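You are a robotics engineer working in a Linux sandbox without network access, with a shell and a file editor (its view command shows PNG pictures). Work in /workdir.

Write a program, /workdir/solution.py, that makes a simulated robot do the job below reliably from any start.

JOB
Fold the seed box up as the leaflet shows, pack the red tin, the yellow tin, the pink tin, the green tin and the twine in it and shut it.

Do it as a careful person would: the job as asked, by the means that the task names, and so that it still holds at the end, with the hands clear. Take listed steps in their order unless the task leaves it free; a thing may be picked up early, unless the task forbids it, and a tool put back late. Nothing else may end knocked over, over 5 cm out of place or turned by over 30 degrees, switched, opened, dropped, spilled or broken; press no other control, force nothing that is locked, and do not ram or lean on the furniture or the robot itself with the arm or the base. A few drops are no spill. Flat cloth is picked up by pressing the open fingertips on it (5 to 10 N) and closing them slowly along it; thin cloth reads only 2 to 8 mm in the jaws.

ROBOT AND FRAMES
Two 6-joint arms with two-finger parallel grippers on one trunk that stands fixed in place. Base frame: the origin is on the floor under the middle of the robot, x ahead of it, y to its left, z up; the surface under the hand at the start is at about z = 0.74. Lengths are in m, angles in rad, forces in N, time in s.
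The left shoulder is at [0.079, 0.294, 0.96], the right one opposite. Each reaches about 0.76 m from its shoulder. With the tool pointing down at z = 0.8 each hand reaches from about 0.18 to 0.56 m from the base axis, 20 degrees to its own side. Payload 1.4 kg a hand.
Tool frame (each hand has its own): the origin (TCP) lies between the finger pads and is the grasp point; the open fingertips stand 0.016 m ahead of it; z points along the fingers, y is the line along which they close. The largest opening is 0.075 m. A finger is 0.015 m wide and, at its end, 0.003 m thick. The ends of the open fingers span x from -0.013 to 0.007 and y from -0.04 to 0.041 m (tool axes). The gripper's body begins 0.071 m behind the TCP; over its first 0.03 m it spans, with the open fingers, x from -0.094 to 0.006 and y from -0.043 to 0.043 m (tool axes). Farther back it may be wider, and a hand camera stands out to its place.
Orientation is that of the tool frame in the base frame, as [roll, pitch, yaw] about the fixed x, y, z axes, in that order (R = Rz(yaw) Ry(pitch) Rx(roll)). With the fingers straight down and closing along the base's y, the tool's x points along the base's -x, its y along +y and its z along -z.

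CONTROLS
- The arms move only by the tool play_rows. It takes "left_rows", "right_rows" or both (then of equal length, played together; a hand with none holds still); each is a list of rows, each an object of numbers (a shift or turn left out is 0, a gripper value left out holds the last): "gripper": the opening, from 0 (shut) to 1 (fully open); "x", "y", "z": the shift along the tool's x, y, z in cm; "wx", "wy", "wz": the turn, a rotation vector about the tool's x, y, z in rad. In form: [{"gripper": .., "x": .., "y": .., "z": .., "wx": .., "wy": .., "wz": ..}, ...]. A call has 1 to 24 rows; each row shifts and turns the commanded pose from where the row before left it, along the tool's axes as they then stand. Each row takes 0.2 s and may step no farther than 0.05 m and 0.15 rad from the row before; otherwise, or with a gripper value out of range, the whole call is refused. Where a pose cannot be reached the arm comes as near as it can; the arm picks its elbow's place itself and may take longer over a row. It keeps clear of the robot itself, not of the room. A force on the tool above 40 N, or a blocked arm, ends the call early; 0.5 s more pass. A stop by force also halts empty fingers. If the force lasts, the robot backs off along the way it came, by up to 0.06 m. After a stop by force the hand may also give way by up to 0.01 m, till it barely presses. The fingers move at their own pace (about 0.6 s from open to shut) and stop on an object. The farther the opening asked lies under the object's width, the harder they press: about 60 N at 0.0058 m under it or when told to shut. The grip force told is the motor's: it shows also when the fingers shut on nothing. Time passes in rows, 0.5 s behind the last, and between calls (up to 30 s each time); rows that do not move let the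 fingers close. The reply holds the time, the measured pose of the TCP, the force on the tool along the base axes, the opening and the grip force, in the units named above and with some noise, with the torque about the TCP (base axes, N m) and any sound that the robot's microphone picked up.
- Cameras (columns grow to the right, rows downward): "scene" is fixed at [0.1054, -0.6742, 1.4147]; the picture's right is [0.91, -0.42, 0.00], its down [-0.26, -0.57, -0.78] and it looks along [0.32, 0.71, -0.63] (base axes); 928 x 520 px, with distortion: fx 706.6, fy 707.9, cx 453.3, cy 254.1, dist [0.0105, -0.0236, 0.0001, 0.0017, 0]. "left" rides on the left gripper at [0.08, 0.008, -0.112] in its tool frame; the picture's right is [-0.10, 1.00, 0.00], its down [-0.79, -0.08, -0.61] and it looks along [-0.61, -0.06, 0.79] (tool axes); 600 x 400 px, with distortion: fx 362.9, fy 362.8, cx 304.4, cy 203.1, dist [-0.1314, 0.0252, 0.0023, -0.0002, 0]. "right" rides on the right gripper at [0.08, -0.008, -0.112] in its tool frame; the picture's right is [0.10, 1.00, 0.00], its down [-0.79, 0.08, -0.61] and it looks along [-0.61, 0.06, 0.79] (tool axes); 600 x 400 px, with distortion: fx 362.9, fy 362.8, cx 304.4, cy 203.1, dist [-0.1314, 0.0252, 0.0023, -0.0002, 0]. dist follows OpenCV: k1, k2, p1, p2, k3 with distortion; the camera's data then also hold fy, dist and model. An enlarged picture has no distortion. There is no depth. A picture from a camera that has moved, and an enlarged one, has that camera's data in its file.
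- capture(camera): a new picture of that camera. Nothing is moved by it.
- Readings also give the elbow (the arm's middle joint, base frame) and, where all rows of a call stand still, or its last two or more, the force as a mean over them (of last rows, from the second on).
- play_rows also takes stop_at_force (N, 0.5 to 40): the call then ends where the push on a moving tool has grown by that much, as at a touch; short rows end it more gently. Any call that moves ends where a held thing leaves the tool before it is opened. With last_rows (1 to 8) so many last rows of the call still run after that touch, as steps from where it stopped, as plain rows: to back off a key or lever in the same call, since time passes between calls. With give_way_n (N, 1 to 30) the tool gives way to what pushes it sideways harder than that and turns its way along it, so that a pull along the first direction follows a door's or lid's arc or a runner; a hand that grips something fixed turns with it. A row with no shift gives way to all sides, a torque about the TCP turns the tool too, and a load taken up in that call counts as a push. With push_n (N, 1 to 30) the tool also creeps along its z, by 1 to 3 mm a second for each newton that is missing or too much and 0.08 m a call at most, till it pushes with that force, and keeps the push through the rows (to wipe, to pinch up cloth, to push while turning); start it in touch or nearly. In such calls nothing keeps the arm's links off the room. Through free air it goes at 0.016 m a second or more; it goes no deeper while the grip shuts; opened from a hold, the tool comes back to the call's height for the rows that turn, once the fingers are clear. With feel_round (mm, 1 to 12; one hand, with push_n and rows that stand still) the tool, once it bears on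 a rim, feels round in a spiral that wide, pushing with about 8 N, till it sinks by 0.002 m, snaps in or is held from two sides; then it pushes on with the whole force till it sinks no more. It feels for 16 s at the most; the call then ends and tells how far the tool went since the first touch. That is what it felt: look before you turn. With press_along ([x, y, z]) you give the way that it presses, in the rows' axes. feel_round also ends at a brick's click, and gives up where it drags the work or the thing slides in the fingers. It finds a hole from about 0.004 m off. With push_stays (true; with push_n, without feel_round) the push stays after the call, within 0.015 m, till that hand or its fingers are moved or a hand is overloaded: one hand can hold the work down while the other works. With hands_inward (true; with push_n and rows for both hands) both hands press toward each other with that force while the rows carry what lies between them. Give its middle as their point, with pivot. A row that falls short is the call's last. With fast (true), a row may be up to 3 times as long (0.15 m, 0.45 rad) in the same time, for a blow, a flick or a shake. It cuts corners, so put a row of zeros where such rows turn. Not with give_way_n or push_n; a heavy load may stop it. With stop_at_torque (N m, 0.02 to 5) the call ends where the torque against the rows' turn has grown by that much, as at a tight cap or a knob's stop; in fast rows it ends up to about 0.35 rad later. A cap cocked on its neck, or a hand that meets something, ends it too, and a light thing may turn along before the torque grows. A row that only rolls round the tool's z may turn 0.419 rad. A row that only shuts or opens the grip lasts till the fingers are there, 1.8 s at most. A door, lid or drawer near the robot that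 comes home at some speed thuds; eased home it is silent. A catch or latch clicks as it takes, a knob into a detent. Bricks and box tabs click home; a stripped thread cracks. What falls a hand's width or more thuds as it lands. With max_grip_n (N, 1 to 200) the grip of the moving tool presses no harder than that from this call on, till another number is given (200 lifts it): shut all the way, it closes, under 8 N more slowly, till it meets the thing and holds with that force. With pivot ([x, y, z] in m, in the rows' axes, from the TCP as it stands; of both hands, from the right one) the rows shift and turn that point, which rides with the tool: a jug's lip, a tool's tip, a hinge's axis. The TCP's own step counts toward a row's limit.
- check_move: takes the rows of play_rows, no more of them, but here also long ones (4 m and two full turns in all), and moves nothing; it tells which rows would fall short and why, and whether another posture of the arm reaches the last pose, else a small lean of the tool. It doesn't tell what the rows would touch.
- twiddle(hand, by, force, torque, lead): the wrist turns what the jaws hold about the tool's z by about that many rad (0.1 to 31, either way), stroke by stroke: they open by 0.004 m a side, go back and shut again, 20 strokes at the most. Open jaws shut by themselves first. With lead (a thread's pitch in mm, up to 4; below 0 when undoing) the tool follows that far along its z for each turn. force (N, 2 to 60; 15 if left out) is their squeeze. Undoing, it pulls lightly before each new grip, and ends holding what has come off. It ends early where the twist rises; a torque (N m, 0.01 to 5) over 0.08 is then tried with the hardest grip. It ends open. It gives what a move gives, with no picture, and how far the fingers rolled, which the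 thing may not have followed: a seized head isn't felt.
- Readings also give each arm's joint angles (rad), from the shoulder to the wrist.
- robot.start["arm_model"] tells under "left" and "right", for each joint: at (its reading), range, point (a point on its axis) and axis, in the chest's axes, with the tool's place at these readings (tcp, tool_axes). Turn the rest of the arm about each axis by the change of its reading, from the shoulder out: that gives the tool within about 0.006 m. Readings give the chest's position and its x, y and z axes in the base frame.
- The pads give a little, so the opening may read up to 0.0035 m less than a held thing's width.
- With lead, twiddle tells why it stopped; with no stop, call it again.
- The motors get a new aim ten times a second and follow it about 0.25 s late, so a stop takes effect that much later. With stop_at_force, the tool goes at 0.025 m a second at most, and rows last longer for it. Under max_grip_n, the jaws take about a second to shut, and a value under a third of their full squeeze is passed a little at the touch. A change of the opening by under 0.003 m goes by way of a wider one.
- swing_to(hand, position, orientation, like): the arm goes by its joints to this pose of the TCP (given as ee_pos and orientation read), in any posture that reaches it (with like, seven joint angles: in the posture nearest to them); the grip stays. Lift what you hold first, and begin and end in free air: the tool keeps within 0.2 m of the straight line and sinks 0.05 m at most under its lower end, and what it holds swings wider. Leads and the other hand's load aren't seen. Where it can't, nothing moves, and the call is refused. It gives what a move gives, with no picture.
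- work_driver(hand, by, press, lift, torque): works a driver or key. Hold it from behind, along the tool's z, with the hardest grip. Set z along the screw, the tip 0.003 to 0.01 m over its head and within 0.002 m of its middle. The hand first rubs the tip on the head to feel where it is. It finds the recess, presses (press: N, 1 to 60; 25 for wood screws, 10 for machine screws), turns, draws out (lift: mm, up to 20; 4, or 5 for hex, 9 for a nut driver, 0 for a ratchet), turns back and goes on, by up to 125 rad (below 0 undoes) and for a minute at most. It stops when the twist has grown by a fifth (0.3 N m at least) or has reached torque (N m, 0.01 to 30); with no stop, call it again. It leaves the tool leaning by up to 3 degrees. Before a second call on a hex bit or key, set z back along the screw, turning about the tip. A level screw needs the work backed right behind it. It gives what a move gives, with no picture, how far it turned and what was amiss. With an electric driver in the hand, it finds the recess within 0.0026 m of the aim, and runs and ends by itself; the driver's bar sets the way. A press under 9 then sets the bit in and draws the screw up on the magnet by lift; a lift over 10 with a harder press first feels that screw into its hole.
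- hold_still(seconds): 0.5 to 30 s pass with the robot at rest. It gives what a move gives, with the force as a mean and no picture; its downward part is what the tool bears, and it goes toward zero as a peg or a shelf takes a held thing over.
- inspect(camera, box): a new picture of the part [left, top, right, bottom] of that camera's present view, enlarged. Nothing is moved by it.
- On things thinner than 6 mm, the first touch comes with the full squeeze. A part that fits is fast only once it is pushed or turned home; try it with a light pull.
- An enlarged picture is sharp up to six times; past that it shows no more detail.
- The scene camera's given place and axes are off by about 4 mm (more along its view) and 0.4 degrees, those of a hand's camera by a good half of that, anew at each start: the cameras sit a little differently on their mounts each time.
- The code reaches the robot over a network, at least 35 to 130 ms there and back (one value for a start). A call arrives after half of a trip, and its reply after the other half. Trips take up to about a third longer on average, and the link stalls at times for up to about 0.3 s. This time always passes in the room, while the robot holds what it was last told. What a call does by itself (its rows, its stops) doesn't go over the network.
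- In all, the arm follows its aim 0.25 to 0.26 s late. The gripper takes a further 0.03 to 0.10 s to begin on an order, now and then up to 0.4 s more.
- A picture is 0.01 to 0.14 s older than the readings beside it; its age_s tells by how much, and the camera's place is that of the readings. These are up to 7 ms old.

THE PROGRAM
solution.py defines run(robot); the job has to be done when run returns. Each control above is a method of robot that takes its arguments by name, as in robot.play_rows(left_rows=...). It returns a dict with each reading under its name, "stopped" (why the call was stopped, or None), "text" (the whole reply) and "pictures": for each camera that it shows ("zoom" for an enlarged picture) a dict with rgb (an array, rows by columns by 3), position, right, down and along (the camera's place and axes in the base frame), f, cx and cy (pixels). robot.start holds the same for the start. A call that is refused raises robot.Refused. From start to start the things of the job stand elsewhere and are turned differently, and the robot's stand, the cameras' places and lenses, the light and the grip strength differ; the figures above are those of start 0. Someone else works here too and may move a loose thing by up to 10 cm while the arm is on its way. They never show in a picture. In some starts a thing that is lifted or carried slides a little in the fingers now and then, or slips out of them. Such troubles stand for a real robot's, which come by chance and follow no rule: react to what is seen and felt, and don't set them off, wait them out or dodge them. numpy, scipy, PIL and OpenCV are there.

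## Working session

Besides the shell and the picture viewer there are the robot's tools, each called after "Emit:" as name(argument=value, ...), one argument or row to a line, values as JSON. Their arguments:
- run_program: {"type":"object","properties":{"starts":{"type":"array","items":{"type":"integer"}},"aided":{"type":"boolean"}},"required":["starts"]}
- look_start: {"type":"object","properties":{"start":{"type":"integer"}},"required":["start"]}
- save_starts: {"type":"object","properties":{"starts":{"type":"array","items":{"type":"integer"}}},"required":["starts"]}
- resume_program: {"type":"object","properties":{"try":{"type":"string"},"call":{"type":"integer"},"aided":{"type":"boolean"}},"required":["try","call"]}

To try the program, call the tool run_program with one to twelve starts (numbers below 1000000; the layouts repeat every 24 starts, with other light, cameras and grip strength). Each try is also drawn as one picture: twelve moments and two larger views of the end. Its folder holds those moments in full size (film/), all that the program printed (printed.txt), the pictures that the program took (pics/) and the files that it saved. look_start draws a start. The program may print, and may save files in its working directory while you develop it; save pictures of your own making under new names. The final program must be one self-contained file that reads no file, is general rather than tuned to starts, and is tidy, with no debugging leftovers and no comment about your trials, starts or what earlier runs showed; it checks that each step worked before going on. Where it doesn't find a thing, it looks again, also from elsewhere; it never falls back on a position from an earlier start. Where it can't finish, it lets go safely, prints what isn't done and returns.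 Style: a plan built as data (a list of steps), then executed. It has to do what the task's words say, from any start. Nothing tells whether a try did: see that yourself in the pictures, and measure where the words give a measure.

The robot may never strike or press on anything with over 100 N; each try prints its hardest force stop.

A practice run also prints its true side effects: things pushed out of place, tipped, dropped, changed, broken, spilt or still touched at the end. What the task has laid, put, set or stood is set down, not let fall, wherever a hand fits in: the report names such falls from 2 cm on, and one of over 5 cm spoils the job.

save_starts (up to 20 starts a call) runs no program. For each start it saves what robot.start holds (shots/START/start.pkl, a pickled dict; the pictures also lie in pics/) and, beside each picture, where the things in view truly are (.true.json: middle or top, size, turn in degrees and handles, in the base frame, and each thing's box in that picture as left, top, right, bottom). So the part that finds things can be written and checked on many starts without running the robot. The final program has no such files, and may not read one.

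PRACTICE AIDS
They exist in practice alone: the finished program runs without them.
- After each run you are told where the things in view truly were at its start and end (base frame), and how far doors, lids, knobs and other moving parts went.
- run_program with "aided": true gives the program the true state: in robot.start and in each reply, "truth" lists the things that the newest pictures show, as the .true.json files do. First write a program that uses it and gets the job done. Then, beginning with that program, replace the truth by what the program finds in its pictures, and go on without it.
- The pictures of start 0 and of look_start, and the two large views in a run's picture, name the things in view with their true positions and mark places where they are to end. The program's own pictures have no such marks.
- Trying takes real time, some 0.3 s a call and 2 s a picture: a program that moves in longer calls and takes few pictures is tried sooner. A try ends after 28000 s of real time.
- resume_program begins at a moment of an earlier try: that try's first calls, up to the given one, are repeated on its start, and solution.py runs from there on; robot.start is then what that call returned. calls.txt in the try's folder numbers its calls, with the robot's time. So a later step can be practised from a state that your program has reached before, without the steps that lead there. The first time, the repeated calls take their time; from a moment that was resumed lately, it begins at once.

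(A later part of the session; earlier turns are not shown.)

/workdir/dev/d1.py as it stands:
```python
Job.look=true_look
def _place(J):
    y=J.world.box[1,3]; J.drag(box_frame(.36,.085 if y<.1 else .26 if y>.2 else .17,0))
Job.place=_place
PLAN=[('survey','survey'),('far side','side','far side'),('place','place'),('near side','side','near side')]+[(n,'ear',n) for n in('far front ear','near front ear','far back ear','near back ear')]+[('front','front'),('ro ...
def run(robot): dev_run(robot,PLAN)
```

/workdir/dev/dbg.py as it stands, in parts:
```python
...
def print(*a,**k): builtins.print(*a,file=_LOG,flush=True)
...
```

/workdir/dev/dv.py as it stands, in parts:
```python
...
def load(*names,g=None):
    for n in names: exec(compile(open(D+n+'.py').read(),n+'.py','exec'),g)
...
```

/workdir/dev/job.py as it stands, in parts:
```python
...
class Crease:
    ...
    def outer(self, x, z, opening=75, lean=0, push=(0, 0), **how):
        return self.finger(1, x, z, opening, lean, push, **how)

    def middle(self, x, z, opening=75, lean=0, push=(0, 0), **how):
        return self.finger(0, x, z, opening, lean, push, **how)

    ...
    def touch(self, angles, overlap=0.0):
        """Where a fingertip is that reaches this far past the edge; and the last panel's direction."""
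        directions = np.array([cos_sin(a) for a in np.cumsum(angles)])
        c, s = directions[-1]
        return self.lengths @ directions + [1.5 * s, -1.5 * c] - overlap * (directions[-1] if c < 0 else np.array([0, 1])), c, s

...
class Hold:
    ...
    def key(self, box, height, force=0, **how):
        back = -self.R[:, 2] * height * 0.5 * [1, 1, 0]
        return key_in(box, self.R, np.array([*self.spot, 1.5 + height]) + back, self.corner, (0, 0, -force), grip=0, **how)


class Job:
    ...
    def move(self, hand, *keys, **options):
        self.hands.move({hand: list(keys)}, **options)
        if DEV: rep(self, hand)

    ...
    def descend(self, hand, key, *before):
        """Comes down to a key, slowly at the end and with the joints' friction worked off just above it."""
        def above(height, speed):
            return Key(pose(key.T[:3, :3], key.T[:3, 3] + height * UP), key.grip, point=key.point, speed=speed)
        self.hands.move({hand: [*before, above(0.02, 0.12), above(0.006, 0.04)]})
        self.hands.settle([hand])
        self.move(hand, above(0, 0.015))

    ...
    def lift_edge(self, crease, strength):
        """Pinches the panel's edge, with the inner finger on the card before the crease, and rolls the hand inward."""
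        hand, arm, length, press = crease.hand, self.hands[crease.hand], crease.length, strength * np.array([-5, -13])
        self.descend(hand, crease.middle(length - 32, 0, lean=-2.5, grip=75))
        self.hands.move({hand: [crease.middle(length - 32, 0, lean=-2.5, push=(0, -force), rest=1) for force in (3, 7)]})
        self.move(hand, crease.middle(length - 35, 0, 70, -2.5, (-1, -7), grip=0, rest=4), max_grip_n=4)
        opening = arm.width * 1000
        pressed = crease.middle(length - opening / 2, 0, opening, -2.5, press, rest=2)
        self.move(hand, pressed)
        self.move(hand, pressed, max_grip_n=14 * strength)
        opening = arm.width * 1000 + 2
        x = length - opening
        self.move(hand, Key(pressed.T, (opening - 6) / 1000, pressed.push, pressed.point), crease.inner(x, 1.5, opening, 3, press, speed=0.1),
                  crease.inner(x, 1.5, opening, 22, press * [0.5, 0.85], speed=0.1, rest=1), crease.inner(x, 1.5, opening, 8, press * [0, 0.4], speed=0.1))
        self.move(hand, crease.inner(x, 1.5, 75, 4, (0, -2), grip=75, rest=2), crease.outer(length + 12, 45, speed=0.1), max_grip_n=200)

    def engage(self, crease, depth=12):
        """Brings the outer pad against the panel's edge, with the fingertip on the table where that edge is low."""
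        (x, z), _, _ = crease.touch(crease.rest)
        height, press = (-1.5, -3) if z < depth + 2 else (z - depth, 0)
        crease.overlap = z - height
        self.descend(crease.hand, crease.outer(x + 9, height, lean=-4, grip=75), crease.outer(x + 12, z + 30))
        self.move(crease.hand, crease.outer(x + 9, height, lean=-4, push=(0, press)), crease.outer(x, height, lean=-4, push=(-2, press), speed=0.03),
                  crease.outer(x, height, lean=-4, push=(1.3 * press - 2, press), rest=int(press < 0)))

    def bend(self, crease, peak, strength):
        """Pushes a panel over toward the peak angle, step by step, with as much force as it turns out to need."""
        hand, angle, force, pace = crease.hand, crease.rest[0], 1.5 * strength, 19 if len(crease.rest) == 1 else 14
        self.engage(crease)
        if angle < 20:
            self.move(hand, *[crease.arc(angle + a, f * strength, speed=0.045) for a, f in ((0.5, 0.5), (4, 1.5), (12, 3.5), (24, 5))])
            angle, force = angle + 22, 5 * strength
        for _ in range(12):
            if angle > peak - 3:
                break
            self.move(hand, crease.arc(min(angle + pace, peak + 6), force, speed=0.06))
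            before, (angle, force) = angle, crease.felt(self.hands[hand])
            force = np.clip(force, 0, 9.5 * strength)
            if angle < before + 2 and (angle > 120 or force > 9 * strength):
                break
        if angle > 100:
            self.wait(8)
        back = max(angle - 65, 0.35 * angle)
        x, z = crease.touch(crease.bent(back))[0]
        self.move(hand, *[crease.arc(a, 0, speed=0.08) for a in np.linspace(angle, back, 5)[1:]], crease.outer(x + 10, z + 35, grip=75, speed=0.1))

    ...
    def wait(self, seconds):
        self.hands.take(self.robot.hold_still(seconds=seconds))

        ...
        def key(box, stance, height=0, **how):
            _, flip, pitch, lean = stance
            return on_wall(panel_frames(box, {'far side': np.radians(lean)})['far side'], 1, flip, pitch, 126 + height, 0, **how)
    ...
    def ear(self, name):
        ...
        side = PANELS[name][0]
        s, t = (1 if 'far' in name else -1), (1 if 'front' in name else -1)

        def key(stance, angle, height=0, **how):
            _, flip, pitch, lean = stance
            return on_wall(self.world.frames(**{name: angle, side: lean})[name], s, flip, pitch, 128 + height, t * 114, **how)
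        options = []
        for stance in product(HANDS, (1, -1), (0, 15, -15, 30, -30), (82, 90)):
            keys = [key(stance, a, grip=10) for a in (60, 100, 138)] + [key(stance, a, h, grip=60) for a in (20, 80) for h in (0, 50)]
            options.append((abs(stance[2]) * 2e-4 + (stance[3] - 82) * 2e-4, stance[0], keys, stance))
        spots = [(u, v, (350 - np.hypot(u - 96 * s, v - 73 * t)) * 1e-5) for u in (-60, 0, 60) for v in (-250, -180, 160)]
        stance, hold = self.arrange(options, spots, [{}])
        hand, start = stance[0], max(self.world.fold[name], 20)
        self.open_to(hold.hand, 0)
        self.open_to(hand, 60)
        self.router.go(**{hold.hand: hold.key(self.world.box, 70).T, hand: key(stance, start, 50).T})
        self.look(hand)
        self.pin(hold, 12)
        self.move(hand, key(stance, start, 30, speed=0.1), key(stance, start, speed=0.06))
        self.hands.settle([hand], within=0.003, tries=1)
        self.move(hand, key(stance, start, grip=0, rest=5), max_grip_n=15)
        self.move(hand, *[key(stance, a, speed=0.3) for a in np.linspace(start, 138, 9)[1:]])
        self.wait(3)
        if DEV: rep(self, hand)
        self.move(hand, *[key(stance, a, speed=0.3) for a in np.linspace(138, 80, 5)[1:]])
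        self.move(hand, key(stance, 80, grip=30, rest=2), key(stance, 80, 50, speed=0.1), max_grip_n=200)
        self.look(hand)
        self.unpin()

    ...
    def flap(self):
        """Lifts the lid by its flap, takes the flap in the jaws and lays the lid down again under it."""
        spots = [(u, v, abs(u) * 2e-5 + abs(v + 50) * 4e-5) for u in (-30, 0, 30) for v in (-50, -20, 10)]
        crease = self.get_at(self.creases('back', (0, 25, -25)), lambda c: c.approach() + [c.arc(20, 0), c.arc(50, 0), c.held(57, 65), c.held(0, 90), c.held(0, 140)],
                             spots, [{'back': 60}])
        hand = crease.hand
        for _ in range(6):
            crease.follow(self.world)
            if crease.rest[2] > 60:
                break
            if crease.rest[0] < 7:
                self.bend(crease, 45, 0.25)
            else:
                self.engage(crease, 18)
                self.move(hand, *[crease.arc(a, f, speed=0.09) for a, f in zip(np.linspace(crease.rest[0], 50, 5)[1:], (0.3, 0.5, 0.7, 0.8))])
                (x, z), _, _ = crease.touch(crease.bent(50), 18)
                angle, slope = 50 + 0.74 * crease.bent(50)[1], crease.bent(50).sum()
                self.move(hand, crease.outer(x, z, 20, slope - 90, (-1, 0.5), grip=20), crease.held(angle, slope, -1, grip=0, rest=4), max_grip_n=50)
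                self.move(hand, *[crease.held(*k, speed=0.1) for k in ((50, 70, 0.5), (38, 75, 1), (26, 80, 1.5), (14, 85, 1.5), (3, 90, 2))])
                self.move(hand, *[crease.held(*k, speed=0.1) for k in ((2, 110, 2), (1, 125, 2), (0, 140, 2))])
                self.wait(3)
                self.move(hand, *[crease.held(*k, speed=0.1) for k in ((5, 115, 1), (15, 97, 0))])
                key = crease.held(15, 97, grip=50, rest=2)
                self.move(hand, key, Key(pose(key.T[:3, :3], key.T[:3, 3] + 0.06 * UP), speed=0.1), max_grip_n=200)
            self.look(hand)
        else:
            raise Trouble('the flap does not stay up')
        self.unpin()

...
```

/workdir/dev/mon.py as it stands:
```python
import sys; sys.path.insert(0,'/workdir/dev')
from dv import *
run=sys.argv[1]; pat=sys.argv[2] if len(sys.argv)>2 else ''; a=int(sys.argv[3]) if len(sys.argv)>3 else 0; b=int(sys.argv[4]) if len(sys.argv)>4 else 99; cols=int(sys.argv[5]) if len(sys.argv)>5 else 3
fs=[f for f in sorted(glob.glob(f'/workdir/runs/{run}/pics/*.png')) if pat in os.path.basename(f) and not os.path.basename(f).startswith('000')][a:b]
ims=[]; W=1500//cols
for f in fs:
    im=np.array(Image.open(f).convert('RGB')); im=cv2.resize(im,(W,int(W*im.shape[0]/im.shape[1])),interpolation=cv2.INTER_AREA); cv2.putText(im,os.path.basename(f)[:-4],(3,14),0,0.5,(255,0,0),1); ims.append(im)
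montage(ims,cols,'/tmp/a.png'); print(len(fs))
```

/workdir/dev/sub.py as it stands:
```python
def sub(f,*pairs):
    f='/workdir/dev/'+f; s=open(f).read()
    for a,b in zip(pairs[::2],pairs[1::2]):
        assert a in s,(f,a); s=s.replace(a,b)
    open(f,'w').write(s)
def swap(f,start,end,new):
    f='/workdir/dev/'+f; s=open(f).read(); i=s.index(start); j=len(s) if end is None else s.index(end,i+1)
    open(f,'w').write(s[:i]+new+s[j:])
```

```bash
cd /workdir; N=140 dev/lg 042 5 | grep -v -E "^\[.*\| [FN]W=[0-9]+$"
```

```text
## 5
resume /workdir/runs/030_start5/ck_9_431.5.pkl 431.1
== 9 roll
arrange 0.0152 {'name': 'front', 'along': -55, 'hand': 'left', 'flip': 1, 'pitch': 0, 'overlap': 12, 'length': 107.4} [0, -50] [ 0.   7.4 -6.7]
look box 364 84 1 NBE=78 inner=34 FBE=78 NFE=77 front=50 NS=75
[445] R 3 -53 1 e 3 -3 -1 w0 n 0 1 -10 | FS=75
[449] L -57 43 73 e -2 -1 -4 w65 n 0 0 -1 | NFE=96 top=6 inner=59 front=92
[450] L -58 42 67 e -3 4 1 w65 n 0 -3 -9 | inner=66
[452] L -57 42 61 e -2 2 3 w63 n 0 -2 -13 | inner=75 NS=77 FS=77
[453] L -58 42 56 e -3 -1 4 w58 n 0 -1 -17 | NFE=97 inner=81
[454] L -57 43 53 e -2 -4 7 w53 n 1 -1 -22 | top=8 inner=85 NS=79 FS=79
[454] L -58 42 51 e -3 -5 9 w50 n 1 -1 -24 | inner=87
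[456] L -58 43 47 e -3 -6 8 w48 n 1 0 -23 | NFE=95 inner=94 NS=81 FS=81
[458] L -57 46 30 e -2 -3 -6 w46 n 0 3 -13 | NFE=90 inner=114 top=16 front=90 NS=84 FS=84
[461] L -56 68 20 e -1 -1 8 w8 n 0 -5 -20 | box 364 85 1 inner=123 top=56 NS=88 FS=88
[462] L -56 74 21 e -1 0 4 w9 n 0 0 -8 | inner=121 top=58
[466] L 65 74 54 e -4 1 2 w9 n 1 0 -27 | box 365 85 1 inner=99 top=82 NS=89 FS=89 heard: click, click
[468] L 64 77 54 e -4 3 2 w18 n 1 -1 -28 | box 365 86 1 top=89 inner=91
[470] L 96 75 101 e 1 1 -4 w45 n 0 0 2 | top=88 FFE=90
-- call 276 t 473 cpu 1
== 10 far wing
arrange 0.0123 {'name': 'far wing', 'along': -230, 'hand': 'right', 'flip': 1, 'pitch': 0, 'overlap': 12, 'length': 42} [-20, -165] [ 5.  -2.9 -8.2]
-- call 316 t 540 cpu 2
== 11 near wing
arrange 0.0075 {'name': 'near wing', 'along': -230, 'hand': 'right', 'flip': -1, 'pitch': -15, 'overlap': 12, 'length': 42} [20, -185] [-0.  -5.7 -8.2]
look box 365 85 1
[654] R -129 -229 15 e -5 1 1 w75 n 6 0 1 | box 365 86 1 NW=40
-- call 415 t 677 cpu 5
== 12 flap
arrange 0.0065 {'name': 'back', 'along': -25, 'hand': 'right', 'flip': -1, 'pitch': 30, 'overlap': 12, 'length': 237.89999999999998} [30, 10] [-2.9 -5.  -8.2]
[700] R -25 -271 127 e 0 6 0 w75 n 0 2 -1 | flap=3 lid=23
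[711] R -22 -322 1 e 3 1 2 w75 n 1 0 -2 | flap=1 lid=2
[716] R -22 -270 126 e 3 7 -1 w75 n -1 2 1 | flap=3 lid=24
[726] R -25 -324 1 e 0 0 2 w73 n 2 0 -5 | flap=1 lid=1
[731] R -23 -270 125 e 2 7 -2 w73 n -1 2 1 | flap=2 lid=28
[743] R -24 -324 1 e 1 0 3 w75 n 2 0 -4 | flap=1 lid=2
[748] R -23 -268 126 e 2 9 -1 w75 n 0 1 -0 | lid=29
[760] R -23 -323 1 e 2 0 2 w73 n 1 0 -3 | lid=2
[765] R -21 -269 125 e 4 8 -2 w73 n -1 2 1 | lid=29
[777] R -23 -323 1 e 2 1 2 w75 n 1 0 -3 | lid=2
[782] R -23 -266 129 e 2 11 2 w74 n 1 1 -2 | lid=30
TROUBLE the flap does not stay up | 
```

```bash
cd /workdir; A=1 N=400 dev/lg 042 5 | sed -n '/== 10/,$p' | cut -c1-110 | awk 'NR<=28 || (NR>=32 && NR<=125)' | paste - - | column -t -s$'\t' | cut -c1-170; python3 dev/mon.py 042_start5 right 0 99 4
```

```text
18bash: column: command not found
```

```bash
cd /workdir; A=1 N=400 dev/lg 042 5 | sed -n '/== 10/,$p' | cut -c1-70 | sed -n '3,26p;30,112p'
```

```text
look 
[492] L -27 -162 -5 e -7 3 -6 w0 n 1 0 -19 | 
[497] R 106 -229 2 e 3 1 2 w74 n 0 0 -0 | 
[500] R 101 -229 -0 e 1 1 -0 w58 n -1 0 -7 | 
[502] R 102 -231 -2 e -4 -1 -2 w52 n -5 0 -13 | 
[503] R 102 -231 -2 e -3 -1 -2 w50 n -5 0 -13 | 
[510] R 79 -231 1 e -3 -1 -0 w47 n 0 0 -5 | FW=8
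[512] R 149 -229 43 e 2 1 -2 w74 n -1 0 1 | 
look 
[516] R 144 -229 1 e 1 1 3 w74 n 0 0 -1 | 
[518] R 130 -229 -1 e -4 1 0 w75 n -5 0 -4 | 
[520] R 122 -229 14 e -7 1 -1 w75 n -5 0 1 | FW=29
[521] R 115 -230 24 e -7 0 -1 w75 n -4 0 1 | FW=46
[522] R 101 -229 34 e -1 1 -1 w75 n -4 0 1 | FW=69
[523] R 88 -229 37 e 0 1 1 w75 n -4 0 -2 | FW=88
[524] R 80 -229 36 e 3 1 4 w75 n -3 0 -4 | FW=100
[524] R 74 -230 32 e 4 0 4 w75 n -3 0 -5 | FW=111
[525] R 67 -230 26 e 2 0 2 w75 n -2 0 -5 | FW=128
[526] R 62 -230 17 e 2 0 1 w75 n -1 0 -6 | FW=149
[526] R 59 -230 6 e 2 0 -1 w75 n 0 0 -5 | FW=172
[537] R 95 -229 79 e 2 1 3 w74 n 0 0 -1 | FW=103
look 
-- call 316 t 540 cpu 2
== 11 near wing
[567] R -101 -229 5 e 2 1 5 w74 n 1 4 -8 | 
[570] R -108 -231 3 e -9 -1 3 w54 n 3 3 -14 | 
[572] R -112 -230 2 e -5 0 2 w45 n 6 3 -18 | 
[573] R -114 -230 2 e -7 0 2 w33 n 6 3 -19 | 
[575] R -96 -230 2 e 4 0 1 w29 n 0 0 -6 | 
[577] R -141 -229 46 e 5 1 1 w75 n -1 0 -1 | 
look 
[582] R -103 -229 5 e 0 1 5 w75 n 1 4 -9 | 
[585] R -112 -231 2 e -12 -1 2 w52 n 3 3 -14 | 
[586] R -116 -232 2 e -7 -2 2 w40 n 7 4 -21 | 
[588] R -117 -231 2 e -9 -1 2 w31 n 7 4 -21 | 
[590] R -102 -230 2 e 0 0 1 w28 n 0 0 -6 | 
[592] R -147 -230 46 e -1 0 1 w74 n 0 1 -2 | 
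look 
[596] R -100 -229 5 e 3 1 5 w74 n 1 4 -8 | 
[598] R -107 -231 3 e -8 -1 3 w54 n 3 3 -14 | 
[600] R -113 -231 2 e -5 -1 2 w38 n 6 3 -19 | 
[602] R -117 -230 2 e -10 0 2 w0 n 7 3 -19 | 
[605] R -119 -230 3 e 13 0 2 w0 n -2 1 -7 | 
[607] R -142 -228 49 e 4 2 4 w75 n 0 1 -3 | 
look 
[612] R -102 -229 5 e 1 1 5 w75 n 1 4 -7 | 
[615] R -108 -230 2 e -8 0 2 w60 n 3 2 -12 | 
[616] R -108 -231 2 e -4 -1 2 w53 n 6 3 -19 | 
[617] R -110 -230 2 e -6 0 2 w43 n 6 2 -18 | 
[620] R -88 -229 2 e 1 1 1 w39 n 0 0 -5 | 
[622] R -143 -230 44 e 4 0 -1 w75 n 0 0 1 | 
look 
[626] R -103 -229 3 e 0 1 3 w75 n 1 2 -4 | 
[629] R -105 -231 1 e -5 -1 1 w69 n 2 2 -11 | 
[631] R -103 -232 1 e -3 -2 1 w69 n 6 3 -18 | 
[632] R -104 -232 1 e -4 -2 1 w67 n 6 2 -17 | 
[634] R -69 -230 3 e -3 0 1 w63 n 1 1 -7 | NW=6
[636] R -144 -227 49 e 3 3 4 w75 n 0 1 -3 | 
look 
[640] R -142 -229 1 e 2 1 3 w75 n 0 2 -4 | 
[641] R -137 -230 1 e -3 0 2 w75 n 6 2 -7 | 
[643] R -132 -229 17 e -2 1 2 w75 n 6 0 1 | NW=29
[644] R -124 -229 28 e -2 1 3 w75 n 5 1 -0 | NW=48
[646] R -141 -229 47 e 3 1 3 w75 n 0 1 -3 | NW=18
look 
[650] R -142 -230 1 e 0 0 2 w75 n 0 2 -5 | 
[652] R -139 -231 0 e -6 -1 2 w75 n 7 2 -7 | 
[654] R -129 -229 15 e -5 1 1 w75 n 6 0 1 | box 365 86 1 NW=40
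[654] R -120 -229 23 e -5 1 1 w75 n 5 0 1 | NW=57
[655] R -111 -229 28 e -4 1 2 w75 n 5 1 -2 | NW=69
[656] R -104 -230 31 e -6 0 2 w75 n 5 1 -3 | NW=80
[657] R -94 -230 29 e -3 0 1 w75 n 4 0 -2 | NW=94
[657] R -93 -230 26 e -8 0 -2 w75 n 5 -1 -0 | NW=97
[658] R -91 -230 25 e -8 0 -2 w75 n 5 -1 -1 | NW=101
[659] R -88 -230 24 e -6 0 -2 w75 n 5 -1 -1 | NW=108
[660] R -85 -230 23 e -6 0 -2 w75 n 4 -1 -2 | NW=118
[660] R -81 -230 21 e -6 0 -2 w75 n 4 -1 -2 | NW=128
[661] R -80 -230 19 e -7 0 -2 w75 n 3 -1 -2 | NW=134
[662] R -79 -230 18 e -7 0 -2 w75 n 3 -1 -2 | NW=140
[663] R -78 -230 17 e -7 0 -1 w75 n 2 -1 -2 | NW=143
[673] R -121 -226 74 e 3 4 2 w75 n 0 -1 -0 | NW=85
look 
-- call 415 t 677 cpu 5
== 12 flap
arrange 0.0065 {'name': 'back', 'along': -25, 'hand': 'right', 'flip':
look 
[691] L 30 14 -2 e 0 4 -3 w0 n 0 0 -19 | 
[695] R -25 -323 1 e 0 0 2 w75 n 2 0 -5 | 
[696] R -26 -318 0 e -1 -3 2 w75 n 2 6 -7 | 
[700] R -25 -271 127 e 0 6 0 w75 n 0 2 -1 | flap=3 lid=23
[702] R -22 -231 171 e 3 14 4 w57 n 1 -1 -2 | 
[703] R -25 -192 207 e 0 2 1 w35 n 0 0 -0 | 
[706] R -23 -296 143 e 2 4 2 w75 n 0 -1 -1 | 
look 
[711] R -22 -322 1 e 3 1 2 w75 n 1 0 -2 | flap=1 lid=2
[712] R -23 -317 0 e 2 -2 2 w75 n 0 6 -5 | 
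[716] R -22 -270 126 e 3 7 -1 w75 n -1 2 1 | flap=3 lid=24
[718] R -21 -234 169 e 4 11 2 w57 n 0 0 -0 | 
[720] R -24 -193 204 e 1 1 -1 w36 n 0 0 1 | 
[723] R -22 -299 140 e 3 0 1 w73 n 0 0 0 | 
look 
[726] R -25 -324 1 e 0 0 2 w73 n 2 0 -5 | flap=1 lid=1
[727] R -26 -316 0 e -1 -2 2 w74 n 2 6 -7 | 
[731] R -23 -270 125 e 2 7 -2 w73 n -1 2 1 | flap=2 lid=28
[733] R -20 -234 169 e 5 11 2 w57 n 0 0 0 | 
[734] R -23 -193 205 e 2 0 -1 w35 n -1 0 1 | 
[737] R -23 -298 141 e 2 1 2 w72 n 0 0 -1 | 
```

View /tmp/a.png

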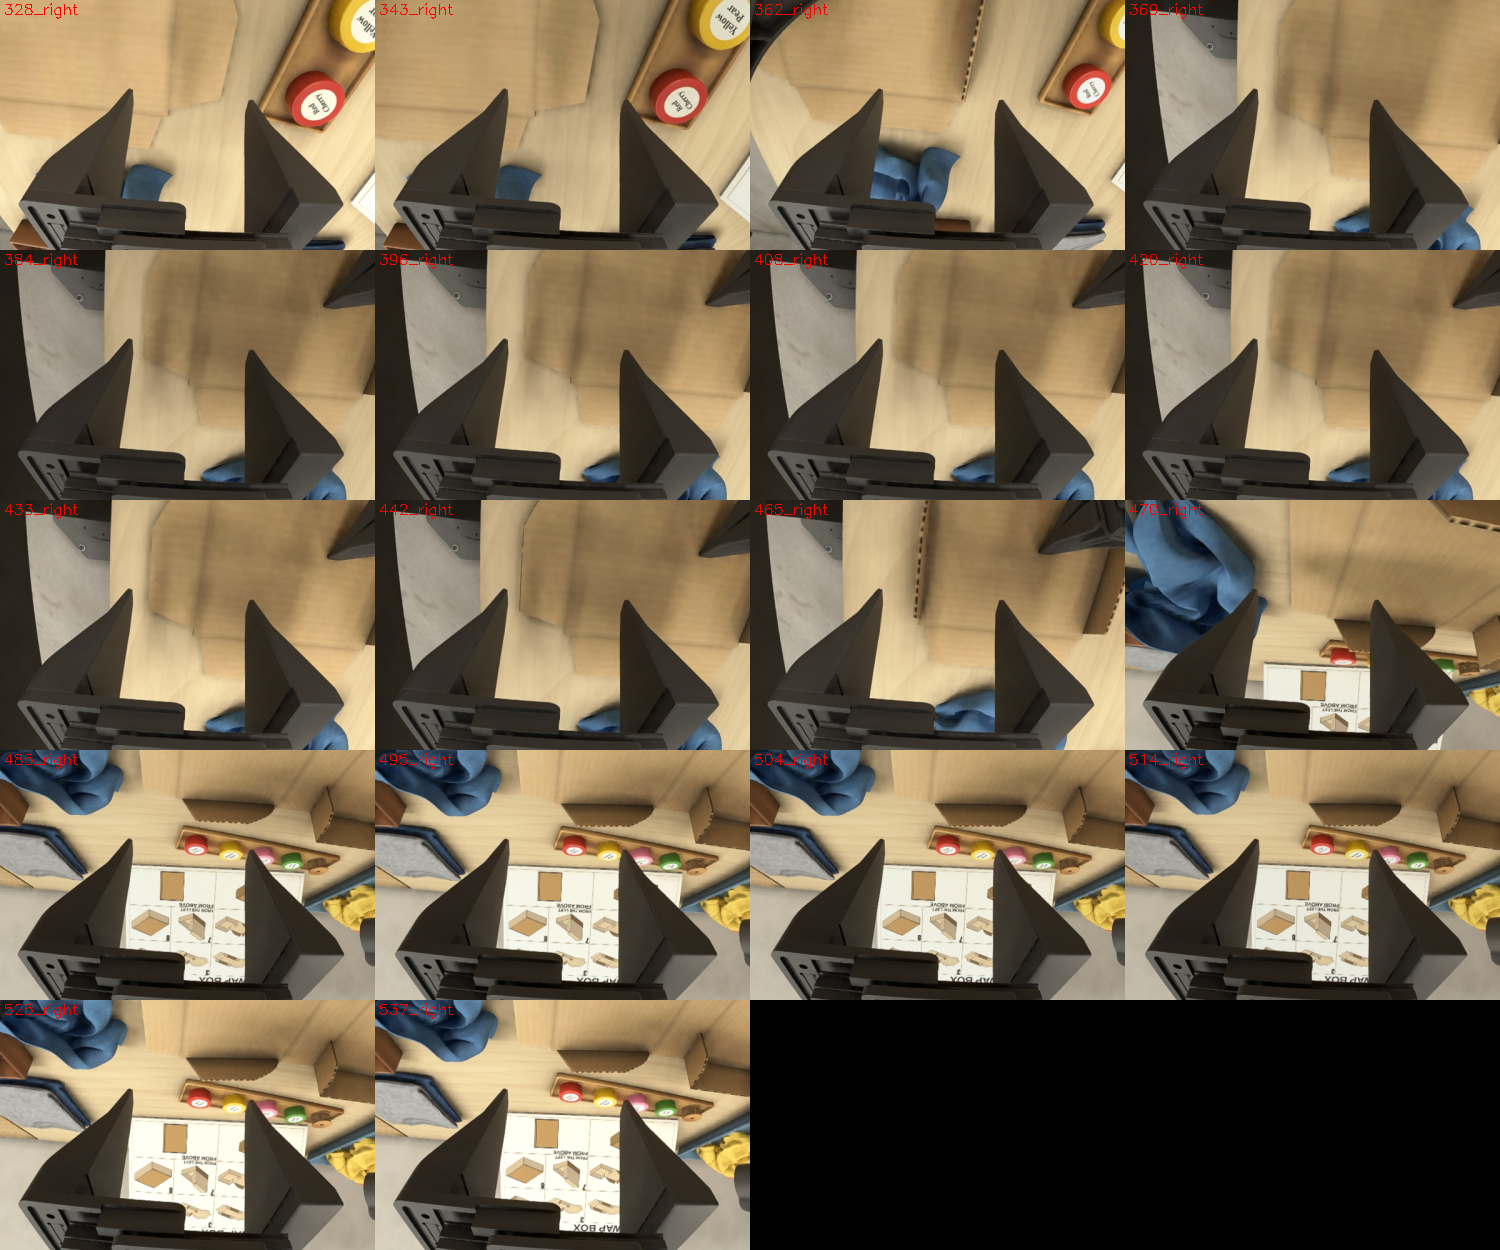

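```bash
cd /workdir; ls runs/042_start5/film; python3 - <<'EOF'
import pickle,glob
for f in sorted(glob.glob('/workdir/runs/042_start5/v*.pkl'))[-8:]:
    d=pickle.load(open(f,'rb')); print(f[-8:],d['time'],{k:round(v,1) for k,v in d['true_fold'].items()})
EOF
```

```text
00_430s.png
01_454s.png
02_482s.png
03_510s.png
04_537s.png
05_566s.png
06_629s.png
07_663s.png
08_700s.png
09_737s.png
10_777s.png
11_789s.png
v012.pkl 673.3 {'lid': 0.1, 'far wing': 102.5, 'near wing': 84.8, 'back': -0.1, 'far back ear': 77.6, 'flap': 0.2, 'near back ear': 77.8, 'far side': 89.0, 'near side': 89.1}
v013.pkl 685.3 {'flap': 0.2, 'top': 87.4, 'far front ear': 89.6, 'inner': 91.8, 'far side': 89.0, 'front': 89.4, 'lid': 0.0, 'near wing': 84.8}
v014.pkl 706.3 {'inner': 91.9, 'far side': 89.0, 'far front ear': 89.6, 'front': 89.4, 'top': 87.3, 'far back ear': 77.6, 'near front ear': 89.6, 'back': 0.0, 'near side': 89.0}
v015.pkl 722.7 {'inner': 91.9, 'far side': 89.0, 'far front ear': 89.6, 'front': 89.4, 'top': 87.3, 'far back ear': 77.6, 'near front ear': 89.6, 'back': 0.0, 'near side': 89.0}
v016.pkl 737.4 {'inner': 91.9, 'far side': 89.0, 'far front ear': 89.6, 'front': 89.4, 'top': 87.2, 'far back ear': 77.5, 'near front ear': 89.6, 'back': 0.0, 'near side': 89.0}
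v017.pkl 754.4 {'inner': 92.0, 'far side': 89.0, 'far front ear': 89.6, 'front': 89.4, 'top': 87.2, 'far back ear': 77.5, 'near front ear': 89.6, 'back': 0.0, 'near side': 89.0}
v018.pkl 771.6 {'inner': 92.0, 'far side': 89.0, 'far front ear': 89.6, 'front': 89.4, 'top': 87.2, 'far back ear': 77.5, 'near front ear': 89.6, 'back': 0.0, 'near side': 89.0}
v019.pkl 788.6 {'inner': 92.1, 'far side': 89.0, 'far front ear': 89.6, 'front': 89.4, 'top': 87.1, 'far back ear': 77.5, 'near front ear': 89.6, 'back': 0.0, 'near side': 89.0}
```

View /workdir/runs/042_start5/film.png

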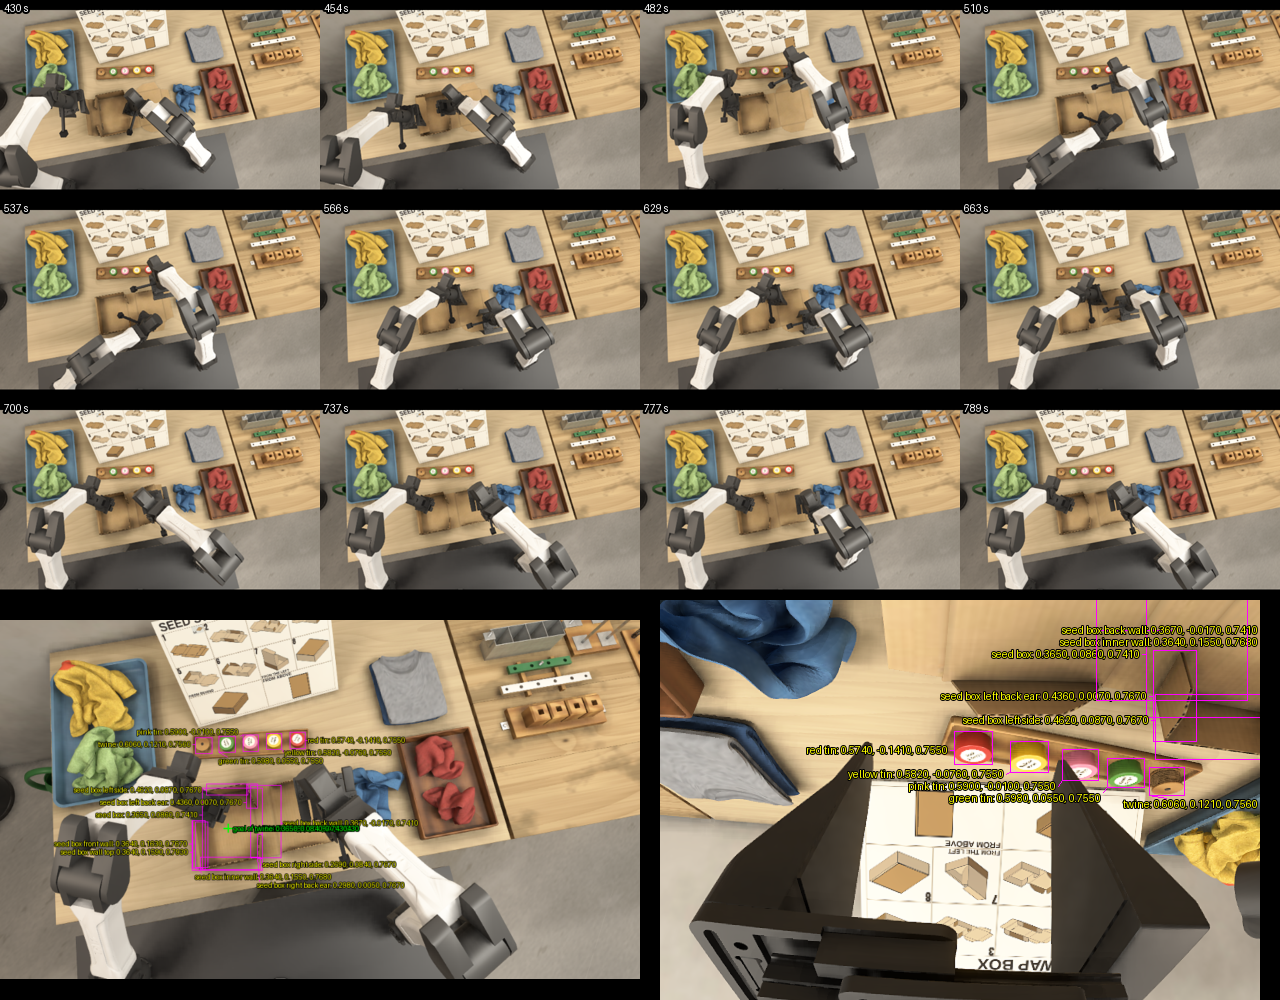

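```bash
cd /workdir; grep -H -o -E "[FN][FB]E=1[3-9][0-9]" runs/*/log.txt runs/*/printed.txt 2>/dev/null | sort | uniq -c | awk '{print $2}' | sed 's/runs\///' | tr '\n' ' ' | cut -c1-1800; echo; grep -H -n -E "linspace\(start, 1[0-9]+|, 1[4-6][0-9]\)" runs/0{08,09,10,11,12,15,16,17,18,19,20,21,22,23}*/solution.py | cut -c1-200 | head -20
```

```text
024_start5/log.txt:FBE=138 024_start5/log.txt:FFE=138 024_start5/log.txt:NBE=137 024_start5/log.txt:NFE=137 027_start5/log.txt:FFE=130 027_start5/log.txt:FFE=132 027_start5/log.txt:FFE=133 027_start5/log.txt:FFE=134 027_start5/log.txt:NFE=131 027_start5/log.txt:NFE=133 027_start5/log.txt:NFE=135 

runs/012_start10/solution.py:1012:        self.raise_panel(name, 51.5, [(0, 0), (30, 0.001), (-30, 0.001), (55, 0.002), (-55, 0.002)], spots, 1.0, 150)
runs/012_start4/solution.py:1012:        self.raise_panel(name, 51.5, [(0, 0), (30, 0.001), (-30, 0.001), (55, 0.002), (-55, 0.002)], spots, 1.0, 150)
runs/012_start5/solution.py:1012:        self.raise_panel(name, 51.5, [(0, 0), (30, 0.001), (-30, 0.001), (55, 0.002), (-55, 0.002)], spots, 1.0, 150)
runs/015_start5/solution.py:1025:        self.raise_panel(name, 51.5, [(0, 0), (30, 0.001), (-30, 0.001), (55, 0.002), (-55, 0.002)], spots, 1.0, 150)
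runs/016_start5/solution.py:1025:        self.raise_panel(name, 51.5, [(0, 0), (30, 0.001), (-30, 0.001), (55, 0.002), (-55, 0.002)], spots, 1.0, 150)
runs/017_start5/solution.py:1025:        self.raise_panel(name, 51.5, [(0, 0), (30, 0.001), (-30, 0.001), (55, 0.002), (-55, 0.002)], spots, 1.0, 150)
runs/018_start5/solution.py:1024:        self.raise_panel(name, 51.5, [(0, 0), (30, 0.001), (-30, 0.001), (55, 0.002), (-55, 0.002)], spots, 1.0, 150)
runs/019_start5/solution.py:1045:        self.raise_panel(name, 51.5, [(0, 0), (30, 0.001), (-30, 0.001), (55, 0.002), (-55, 0.002)], spots, 1.0, 140)
runs/020_start5/solution.py:1084:        spots = [(u, v, (350 - np.hypot(u - 96 * s, v - 73 * t)) * 1e-5) for u in (-60, 0, 60) for v in (-250, -180, 160)]
runs/020_start5/solution.py:1095:        self.move(hand, *[key(stance, a, speed=0.3) for a in np.linspace(start, 138, 9)[1:]])
runs/021_start5/solution.py:1084:        spots = [(u, v, (350 - np.hypot(u - 96 * s, v - 73 * t)) * 1e-5) for u in (-60, 0, 60) for v in (-250, -180, 160)]
runs/021_start5/solution.py:1095:        self.move(hand, *[key(stance, a, speed=0.3) for a in np.linspace(start, 138, 9)[1:]])
runs/022_start5/solution.py:1084:        spots = [(u, v, (350 - np.hypot(u - 96 * s, v - 73 * t)) * 1e-5) for u in (-60, 0, 60) for v in (-250, -180, 160)]
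runs/022_start5/solution.py:1095:        self.move(hand, *[key(stance, a, speed=0.3) for a in np.linspace(start, 138, 9)[1:]])
runs/023_start5/solution.py:1095:        spots = [(u, v, (350 - np.hypot(u - 96 * s, v - 73 * t)) * 1e-5) for u in (-60, 0, 60) for v in (-250, -180, 160)]
runs/023_start5/solution.py:1106:        self.move(hand, *[key(stance, a, speed=0.3) for a in np.linspace(start, 138, 9)[1:]])
```

```bash
cd /workdir/dev; cat > /tmp/e.py <<'EOF'
import sys; sys.path.insert(0,'/workdir/dev')
from sub import *
swap('job.py',"        self.descend(hand, crease.middle(length - 32","        opening = arm.width * 1000 + 2",'''        self.engage(crease)
        self.move(hand, crease.middle(length - 37.5, 0, 75, -1.5, press, rest=2))
        self.move(hand, crease.middle(length - 36, 0, 72, -1.5, press, grip=0, rest=3), max_grip_n=7 * strength)
        opening = arm.width * 1000
        pressed = crease.middle(length - opening / 2, 0, opening, -1.5, press, rest=2)
        self.move(hand, pressed, max_grip_n=14 * strength)
''')
sub('job.py',"def engage(self, crease, depth=12):","def engage(self, crease, depth=10):",
"self.descend(crease.hand, crease.outer(x + 9, height, lean=-4, grip=75)","self.descend(crease.hand, crease.outer(x + 9, height, lean=-6, grip=75)",
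"crease.outer(x + 9, height, lean=-4, push=(0, press)), crease.outer(x, height, lean=-4,","crease.outer(x + 9, height, lean=-6, push=(0, press)), crease.outer(x, height, lean=-6,",
"crease.outer(x, height, lean=-4, push=(1.3","crease.outer(x, height, lean=-6, push=(1.3",
"for _ in range(12):\n            if angle > peak","for _ in range(18):\n            if angle > peak",
"        if angle > 100:\n            self.wait(8)\n","        self.wait(8 if angle > 100 else 2)\n",
"            if crease.rest[0] < 7:\n                self.bend(crease, 45, 0.25)","            if crease.touch(crease.rest)[0][1] < 22:\n                self.bend(crease, 24, 0.25)",
"128 + height, t * 114,","130 + height, t * 118,",
"for a in (60, 100, 138)]","for a in (60, 100, 152)]",
"np.linspace(start, 138, 9)[1:]])\n        self.wait(3)","np.linspace(start, 152, 9)[1:]])\n        self.wait(6)",
"np.linspace(138, 80, 5)","np.linspace(152, 90, 5)",
"key(stance, 80, grip=30, rest=2), key(stance, 80, 50,","key(stance, 90, grip=30, rest=2), key(stance, 90, 50,",
"for a in (20, 80) for h","for a in (20, 90) for h")
sub('d1.py',"def run(robot)","PLAN[8:8]=PLAN[4:8]\ndef run(robot)")
EOF
python3 /tmp/e.py; ./mk d1
```

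```text
(no output)
```

Emit:
resume_program(
  try="024_start5",
  call=209,
  aided=true,
)

```text
start 5: the program ran to its end; ended at 698 s after 174 calls; force stops 0; side effects: swap box is still touched; swap box front is still touched; swap box inner is still touched; swap box roll is still touched; picture: runs/043_start5/film.png
truly, at the start (base frame, m): seed box middle [0.358, 0.067, 0.741], turned 172.0 degrees; red tin middle [0.574, -0.141, 0.755], turned 143.0 degrees; seed box inside top [0.357, 0.065, 0.743], turned 172.0 degrees; yellow tin middle [0.582, -0.076, 0.755], turned 160.0 degrees; pink tin middle [0.59, -0.01, 0.755], turned 177.0 degrees; green tin middle [0.598, 0.055, 0.755], turned -166.0 degrees; twine middle [0.606, 0.121, 0.756], turned 83.0 degrees; seed box front wall middle [0.371, 0.168, 0.741], turned to -0.0 degrees (shut 90.0, open 0.0); seed box wall top middle [0.375, 0.197, 0.741], turned to -0.0 degrees (shut 90.0, open 0.0); seed box inner wall middle [0.379, 0.225, 0.741], turned to -0.0 degrees (shut 90.0, open 0.0); seed box right front ear middle [0.25, 0.185, 0.741], turned to -0.0 degrees (shut 90.0, open 0.0); red sock middle [0.314, -0.519, 0.767]; seed box left front ear middle [0.492, 0.153, 0.741], turned to -0.0 degrees (shut 90.0, open 0.0); seed box right side middle [0.237, 0.083, 0.741], turned to 0.0 degrees (shut 90.0, open 0.0); dark wooden tray middle [0.378, -0.515, 0.76], turned -90.0 degrees; seed box left side middle [0.479, 0.051, 0.741], turned to 0.0 degrees (shut 90.0, open 0.0)
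truly, at the end (base frame, m): seed box middle [0.369, 0.087, 0.741], turned -180.0 degrees; red tin middle [0.574, -0.141, 0.755], turned 143.0 degrees; seed box inside top [0.369, 0.086, 0.743], turned -180.0 degrees; yellow tin middle [0.582, -0.076, 0.755], turned 160.0 degrees; pink tin middle [0.59, -0.01, 0.755], turned 177.0 degrees; green tin middle [0.598, 0.055, 0.755], turned -166.0 degrees; twine middle [0.606, 0.121, 0.756], turned 83.0 degrees; seed box right front ear middle [0.301, 0.16, 0.768], turned to 90.0 degrees (shut 90.0, open 0.0); seed box back wall middle [0.369, -0.015, 0.741], turned to 0.1 degrees (shut 90.0, open 0.0); seed box wall top middle [0.369, 0.16, 0.794], turned to 60.5 degrees (shut 90.0, open 0.0); seed box inner wall middle [0.369, 0.157, 0.771], turned to 119.0 degrees (shut 90.0, open 0.0); seed box front wall middle [0.369, 0.164, 0.767], turned to 90.5 degrees (shut 90.0, open 0.0); seed box left back ear middle [0.438, 0.014, 0.768], turned to 89.6 degrees (shut 90.0, open 0.0); seed box right back ear middle [0.3, 0.014, 0.768], turned to 89.4 degrees (shut 90.0, open 0.0); seed box right side middle [0.271, 0.087, 0.767], turned to 88.0 degrees (shut 90.0, open 0.0); seed box left side middle [0.466, 0.087, 0.767], turned to 88.0 degrees (shut 90.0, open 0.0)
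truly, parts that move: seed box front wall turns from 90 (shut) to 0 (open) degrees: -0 at the start, -0.1 to 93.5 on the way, 90.5 at the end; seed box wall top turns from 90 (shut) to 0 (open) degrees: -0 at the start, -0.8 to 60.6 on the way, 60.5 at the end; seed box inner wall turns from 90 (shut) to 0 (open) degrees: -0 at the start, -0.4 to 122.9 on the way, 119 at the end; seed box right front ear turns from 90 (shut) to 0 (open) degrees: -0 at the start, -0 to 151.1 on the way, 90 at the end; seed box left front ear turns from 90 (shut) to 0 (open) degrees: -0 at the start, -0 to 152.2 on the way, 90.2 at the end; seed box right side turns from 90 (shut) to 0 (open) degrees: 0 at the start, 0 to 88 on the way, 88 at the end; seed box left side turns from 90 (shut) to 0 (open) degrees: 0 at the start, 0 to 88 on the way, 88 at the end; seed box right back ear turns from 90 (shut) to 0 (open) degrees: 78.1 at the start, 77.9 to 152.4 on the way, 89.4 at the end
```

```bash
cd /workdir; N=140 dev/lg 043 5 | grep -v -E "^\[.*\| [FN]W=[0-9]+$" | cut -c1-130
```

```text
## 5
resume /workdir/runs/024_start5/ck_8_366.9.pkl 371.7
== 8 far front ear
arrange 0.0196 ('left', -1, 0, 82) [-60, -250] [ 2.9 -5.  -8.2]
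look box 364 83 1 FFE=78 FS=80 NFE=77
[392] L 80 35 35 e 0 1 -1 w3 n 0 0 0 | box 362 84 1 tilt 1 FFE=152 lid=3 FBE=78 front=1 back=-4
[401] L 57 73 39 e 0 0 -0 w3 n 0 0 0 | box 362 84 1 FFE=90 lid=-0
[403] L 63 72 86 e -1 -1 -3 w30 n 0 0 1 | back=-0
-- call 225 t 406 cpu 1
== 9 near front ear
arrange 0.0196 ('left', -1, 0, 82) [60, -250] [ 2.9 -5.  -8.2]
look box 363 84 1 NS=81
[424] L -75 34 35 e 5 0 -2 w3 n -1 0 2 | box 368 86 0 tilt 1 NFE=151 NS=78 lid=2 NBE=78 back=-4
[434] L -51 75 40 e 6 2 1 w2 n -1 -1 -0 | box 367 85 0 tilt 1 NFE=90 lid=-0
[436] L -62 74 89 e 2 1 0 w30 n 0 0 -0 | box 367 85 0 back=-0
-- call 243 t 439 cpu 1
== 10 far back ear
arrange 0.0168 ('left', 1, 0, 90) [-60, -250] [ 5.7 -0.  -8.2]
[460] L 76 -36 33 e 0 -2 -1 w2 n 0 0 0 | box 367 84 0 tilt 9 FBE=152 FS=84 lid=2 back=8 front=-0
[469] L 52 -75 33 e 0 -2 -1 w2 n 0 0 0 | box 367 85 0 FBE=90 back=-2 FS=79
[471] L 51 -75 80 e -1 -2 -4 w30 n 0 0 1 | back=-1
-- call 260 t 474 cpu 1
== 11 near back ear
arrange 0.0184 ('left', 1, 0, 82) [60, -250] [ 2.9  5.  -8.2]
look box 368 85 0
[493] L -81 -33 34 e 0 1 -2 w3 n 0 0 1 | box 368 85 0 tilt 4 NBE=152 NS=80 back=3
[502] L -58 -74 36 e -1 0 -4 w3 n 0 0 2 | box 367 85 0 NBE=90 lid=0 back=-0 NS=78
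-- call 276 t 508 cpu 1
== 12 front
arrange 0.0135 {'name': 'front', 'along': 0, 'hand': 'left', 'flip': 1, 'pitch': 0, 'overlap': 12, 'length': 107.4} [0, -50] [ 2.9
look box 368 86 0
[529] L 3 150 58 e 3 -16 0 w69 n 0 0 -1 | top=1 inner=1
[543] L 0 160 55 e 0 -3 -3 w65 n 0 -2 1 | top=-1 front=3 inner=-0
[558] L 3 161 56 e 3 -2 -1 w67 n 0 -3 1 | inner=8 top=9 front=28
[559] L 3 147 73 e 3 -1 -1 w51 n 0 -2 1 | inner=9 top=10 front=38
[560] L 3 129 86 e 3 -2 -1 w36 n 0 -2 1 | front=50
[565] L 2 185 78 e 2 0 0 w75 n 0 0 -0 | inner=0 top=0 front=21
[573] L -1 134 68 e -1 -3 -1 w39 n 0 -1 1 | inner=5 top=6 front=52
[575] L 0 123 73 e 0 -6 2 w2 n 0 0 1 | inner=7 top=8 front=53
[577] L 0 135 29 e 0 1 -2 w2 n 0 0 -6 | inner=79 top=10 front=-0
[580] L -1 56 82 e -1 2 -3 w2 n 0 -6 1 | inner=25 top=1 front=93 NFE=106 FFE=108
[584] L -1 104 78 e -1 0 -3 w2 n 0 0 2 | inner=36 front=57 NFE=90 FFE=90
[586] L 0 123 126 e 0 2 1 w65 n 0 -1 -1 | FS=78 front=50
-- call 333 t 589 cpu 1
== 13 roll
arrange 0.0152 {'name': 'front', 'along': -55, 'hand': 'left', 'flip': 1, 'pitch': 0, 'overlap': 12, 'length': 107.4} [0, -50] [ 0
look box 368 87 0
[605] L -57 43 72 e -2 -1 -4 w65 n 0 0 -1 | NFE=93 top=7 inner=60 front=91
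[606] L -56 40 60 e -1 3 -5 w65 n 0 0 -4 | top=10 inner=76
[608] L -56 42 55 e -1 -2 4 w57 n 0 0 -9 | inner=83
[608] L -57 43 51 e -2 -5 7 w51 n 0 0 -14 | inner=90 NS=79 FS=80
[609] L -57 44 46 e -2 -5 6 w49 n 1 0 -18 | NFE=91 top=9 inner=99 FS=81
[610] L -57 45 41 e -2 -5 7 w44 n 1 0 -23 | top=13 inner=102 NS=81
[612] L -57 43 37 e -2 -8 7 w42 n 1 1 -22 | top=16 inner=105 FS=82
[615] L -55 60 25 e 0 -9 12 w22 n 0 -4 -22 | NFE=90 inner=116 top=36 front=90 NS=86 FS=86
[616] L -55 66 24 e 0 -1 7 w20 n 0 0 -11 | box 368 86 0 top=40
[620] L 65 70 57 e -3 -3 5 w19 n 1 1 -29 | box 369 87 0 top=37 inner=121 NS=87 FS=87
[624] L 64 70 55 e -4 -3 4 w18 n 1 1 -30 | top=39
[626] L 66 72 61 e -2 -1 9 w8 n 1 0 -9 | top=56 inner=123 front=91
[627] L 66 72 61 e -2 -1 9 w8 n 1 0 -9 | top=57
[630] L 64 72 57 e -4 -1 5 w8 n 1 0 -29 | top=59 inner=121
[644] L 64 72 55 e -4 -1 3 w8 n 1 0 -30 | top=60 inner=120
TROUBLE the tabs do not click into their slots | 
```

```bash
cd /workdir; A=1 N=400 dev/lg 043 5 | sed -n '/== 12/,/== 13/p' | cut -c1-90 | sed -n '3,24p';  A=1 N=400 dev/lg 030 5 | sed -n '/== 8/,/== 9/p' | cut -c1-90 | sed -n '3,14p'; grep -n "def engage" -A9 dev/job.py | head -12
```

```text
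look box 368 86 0
[520] R -2 -54 -3 e -2 -4 -5 w0 n 0 0 -16 | 
[524] L 2 194 2 e 2 1 3 w75 n 0 0 -2 | 
[526] L 0 180 -1 e 0 -4 1 w75 n 0 -5 -4 | 
[529] L 3 150 58 e 3 -16 0 w69 n 0 0 -1 | top=1 inner=1
[530] L 3 139 77 e 3 -13 2 w53 n 0 0 -1 | 
[534] L 1 186 75 e 1 0 2 w75 n 0 0 -1 | 
look 
[539] L -2 193 -1 e -2 0 1 w75 n 0 0 -0 | 
[541] L -2 186 -2 e -2 2 -0 w75 n 0 -6 -3 | 
[543] L 0 160 55 e 0 -3 -3 w65 n 0 -2 1 | top=-1 front=3 inner=-0
[544] L 0 140 70 e 0 -10 -4 w50 n 0 0 3 | 
[545] L 0 121 87 e 0 -7 -3 w35 n 0 0 2 | 
[550] L -3 182 82 e -3 1 -2 w75 n 0 0 1 | 
look 
[554] L 4 193 1 e 3 0 2 w75 n 0 0 -1 | 
[556] L 3 179 -1 e 3 -4 0 w75 n 0 -5 -3 | 
[558] L 3 161 56 e 3 -2 -1 w67 n 0 -3 1 | inner=8 top=9 front=28
[559] L 3 147 73 e 3 -1 -1 w51 n 0 -2 1 | inner=9 top=10 front=38
[560] L 3 129 86 e 3 -2 -1 w36 n 0 -2 1 | front=50
[565] L 2 185 78 e 2 0 0 w75 n 0 0 -0 | inner=0 top=0 front=21
look 
look box 364 83 1 NBE=78 FBE=78 NFE=77 FFE=78 NS=81
[386] R -1 -53 -3 e -1 -3 -4 w0 n 0 0 -16 | 
[390] L 2 193 1 e 2 0 3 w75 n 0 0 -2 | 
[392] L 3 180 -1 e 3 -4 0 w75 n 0 -5 -3 | 
[394] L 6 151 59 e 6 -14 1 w70 n 0 0 -1 | front=2
[395] L 3 140 78 e 3 -12 3 w54 n 0 0 -1 | 
[398] L -1 186 75 e -1 0 2 w75 n 0 0 -1 | 
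look 
[402] L 2 193 -1 e 2 0 1 w75 n 0 0 -0 | 
[404] L 1 182 -2 e 1 -2 -0 w75 n 0 -6 -3 | 
[406] L 1 163 56 e 1 -1 -1 w68 n 0 -3 1 | inner=9 top=10 front=26
[407] L 0 148 73 e 0 -2 -1 w52 n 0 -2 1 | front=37
222:    def engage(self, crease, depth=10):
223-        """Brings the outer pad against the panel's edge, with the fingertip on the table where that edge is low."""
224-        (x, z), _, _ = crease.touch(crease.rest)
225-        height, press = (-1.5, -3) if z < depth + 2 else (z - depth, 0)
226-        crease.overlap = z - height
227-        self.descend(crease.hand, crease.outer(x + 9, height, lean=-6, grip=75), crease.outer(x + 12, z + 30))
228-        self.move(crease.hand, crease.outer(x + 9, height, lean=-6, push=(0, press)), crease.outer(x, height, lean=-6, push=(-2, press), speed=0.03),
229-                  crease.outer(x, height, lean=-6, push=(1.3 * press - 2, press), rest=int(press < 0)))
230-
231-    def bend(self, crease, peak, strength):
```

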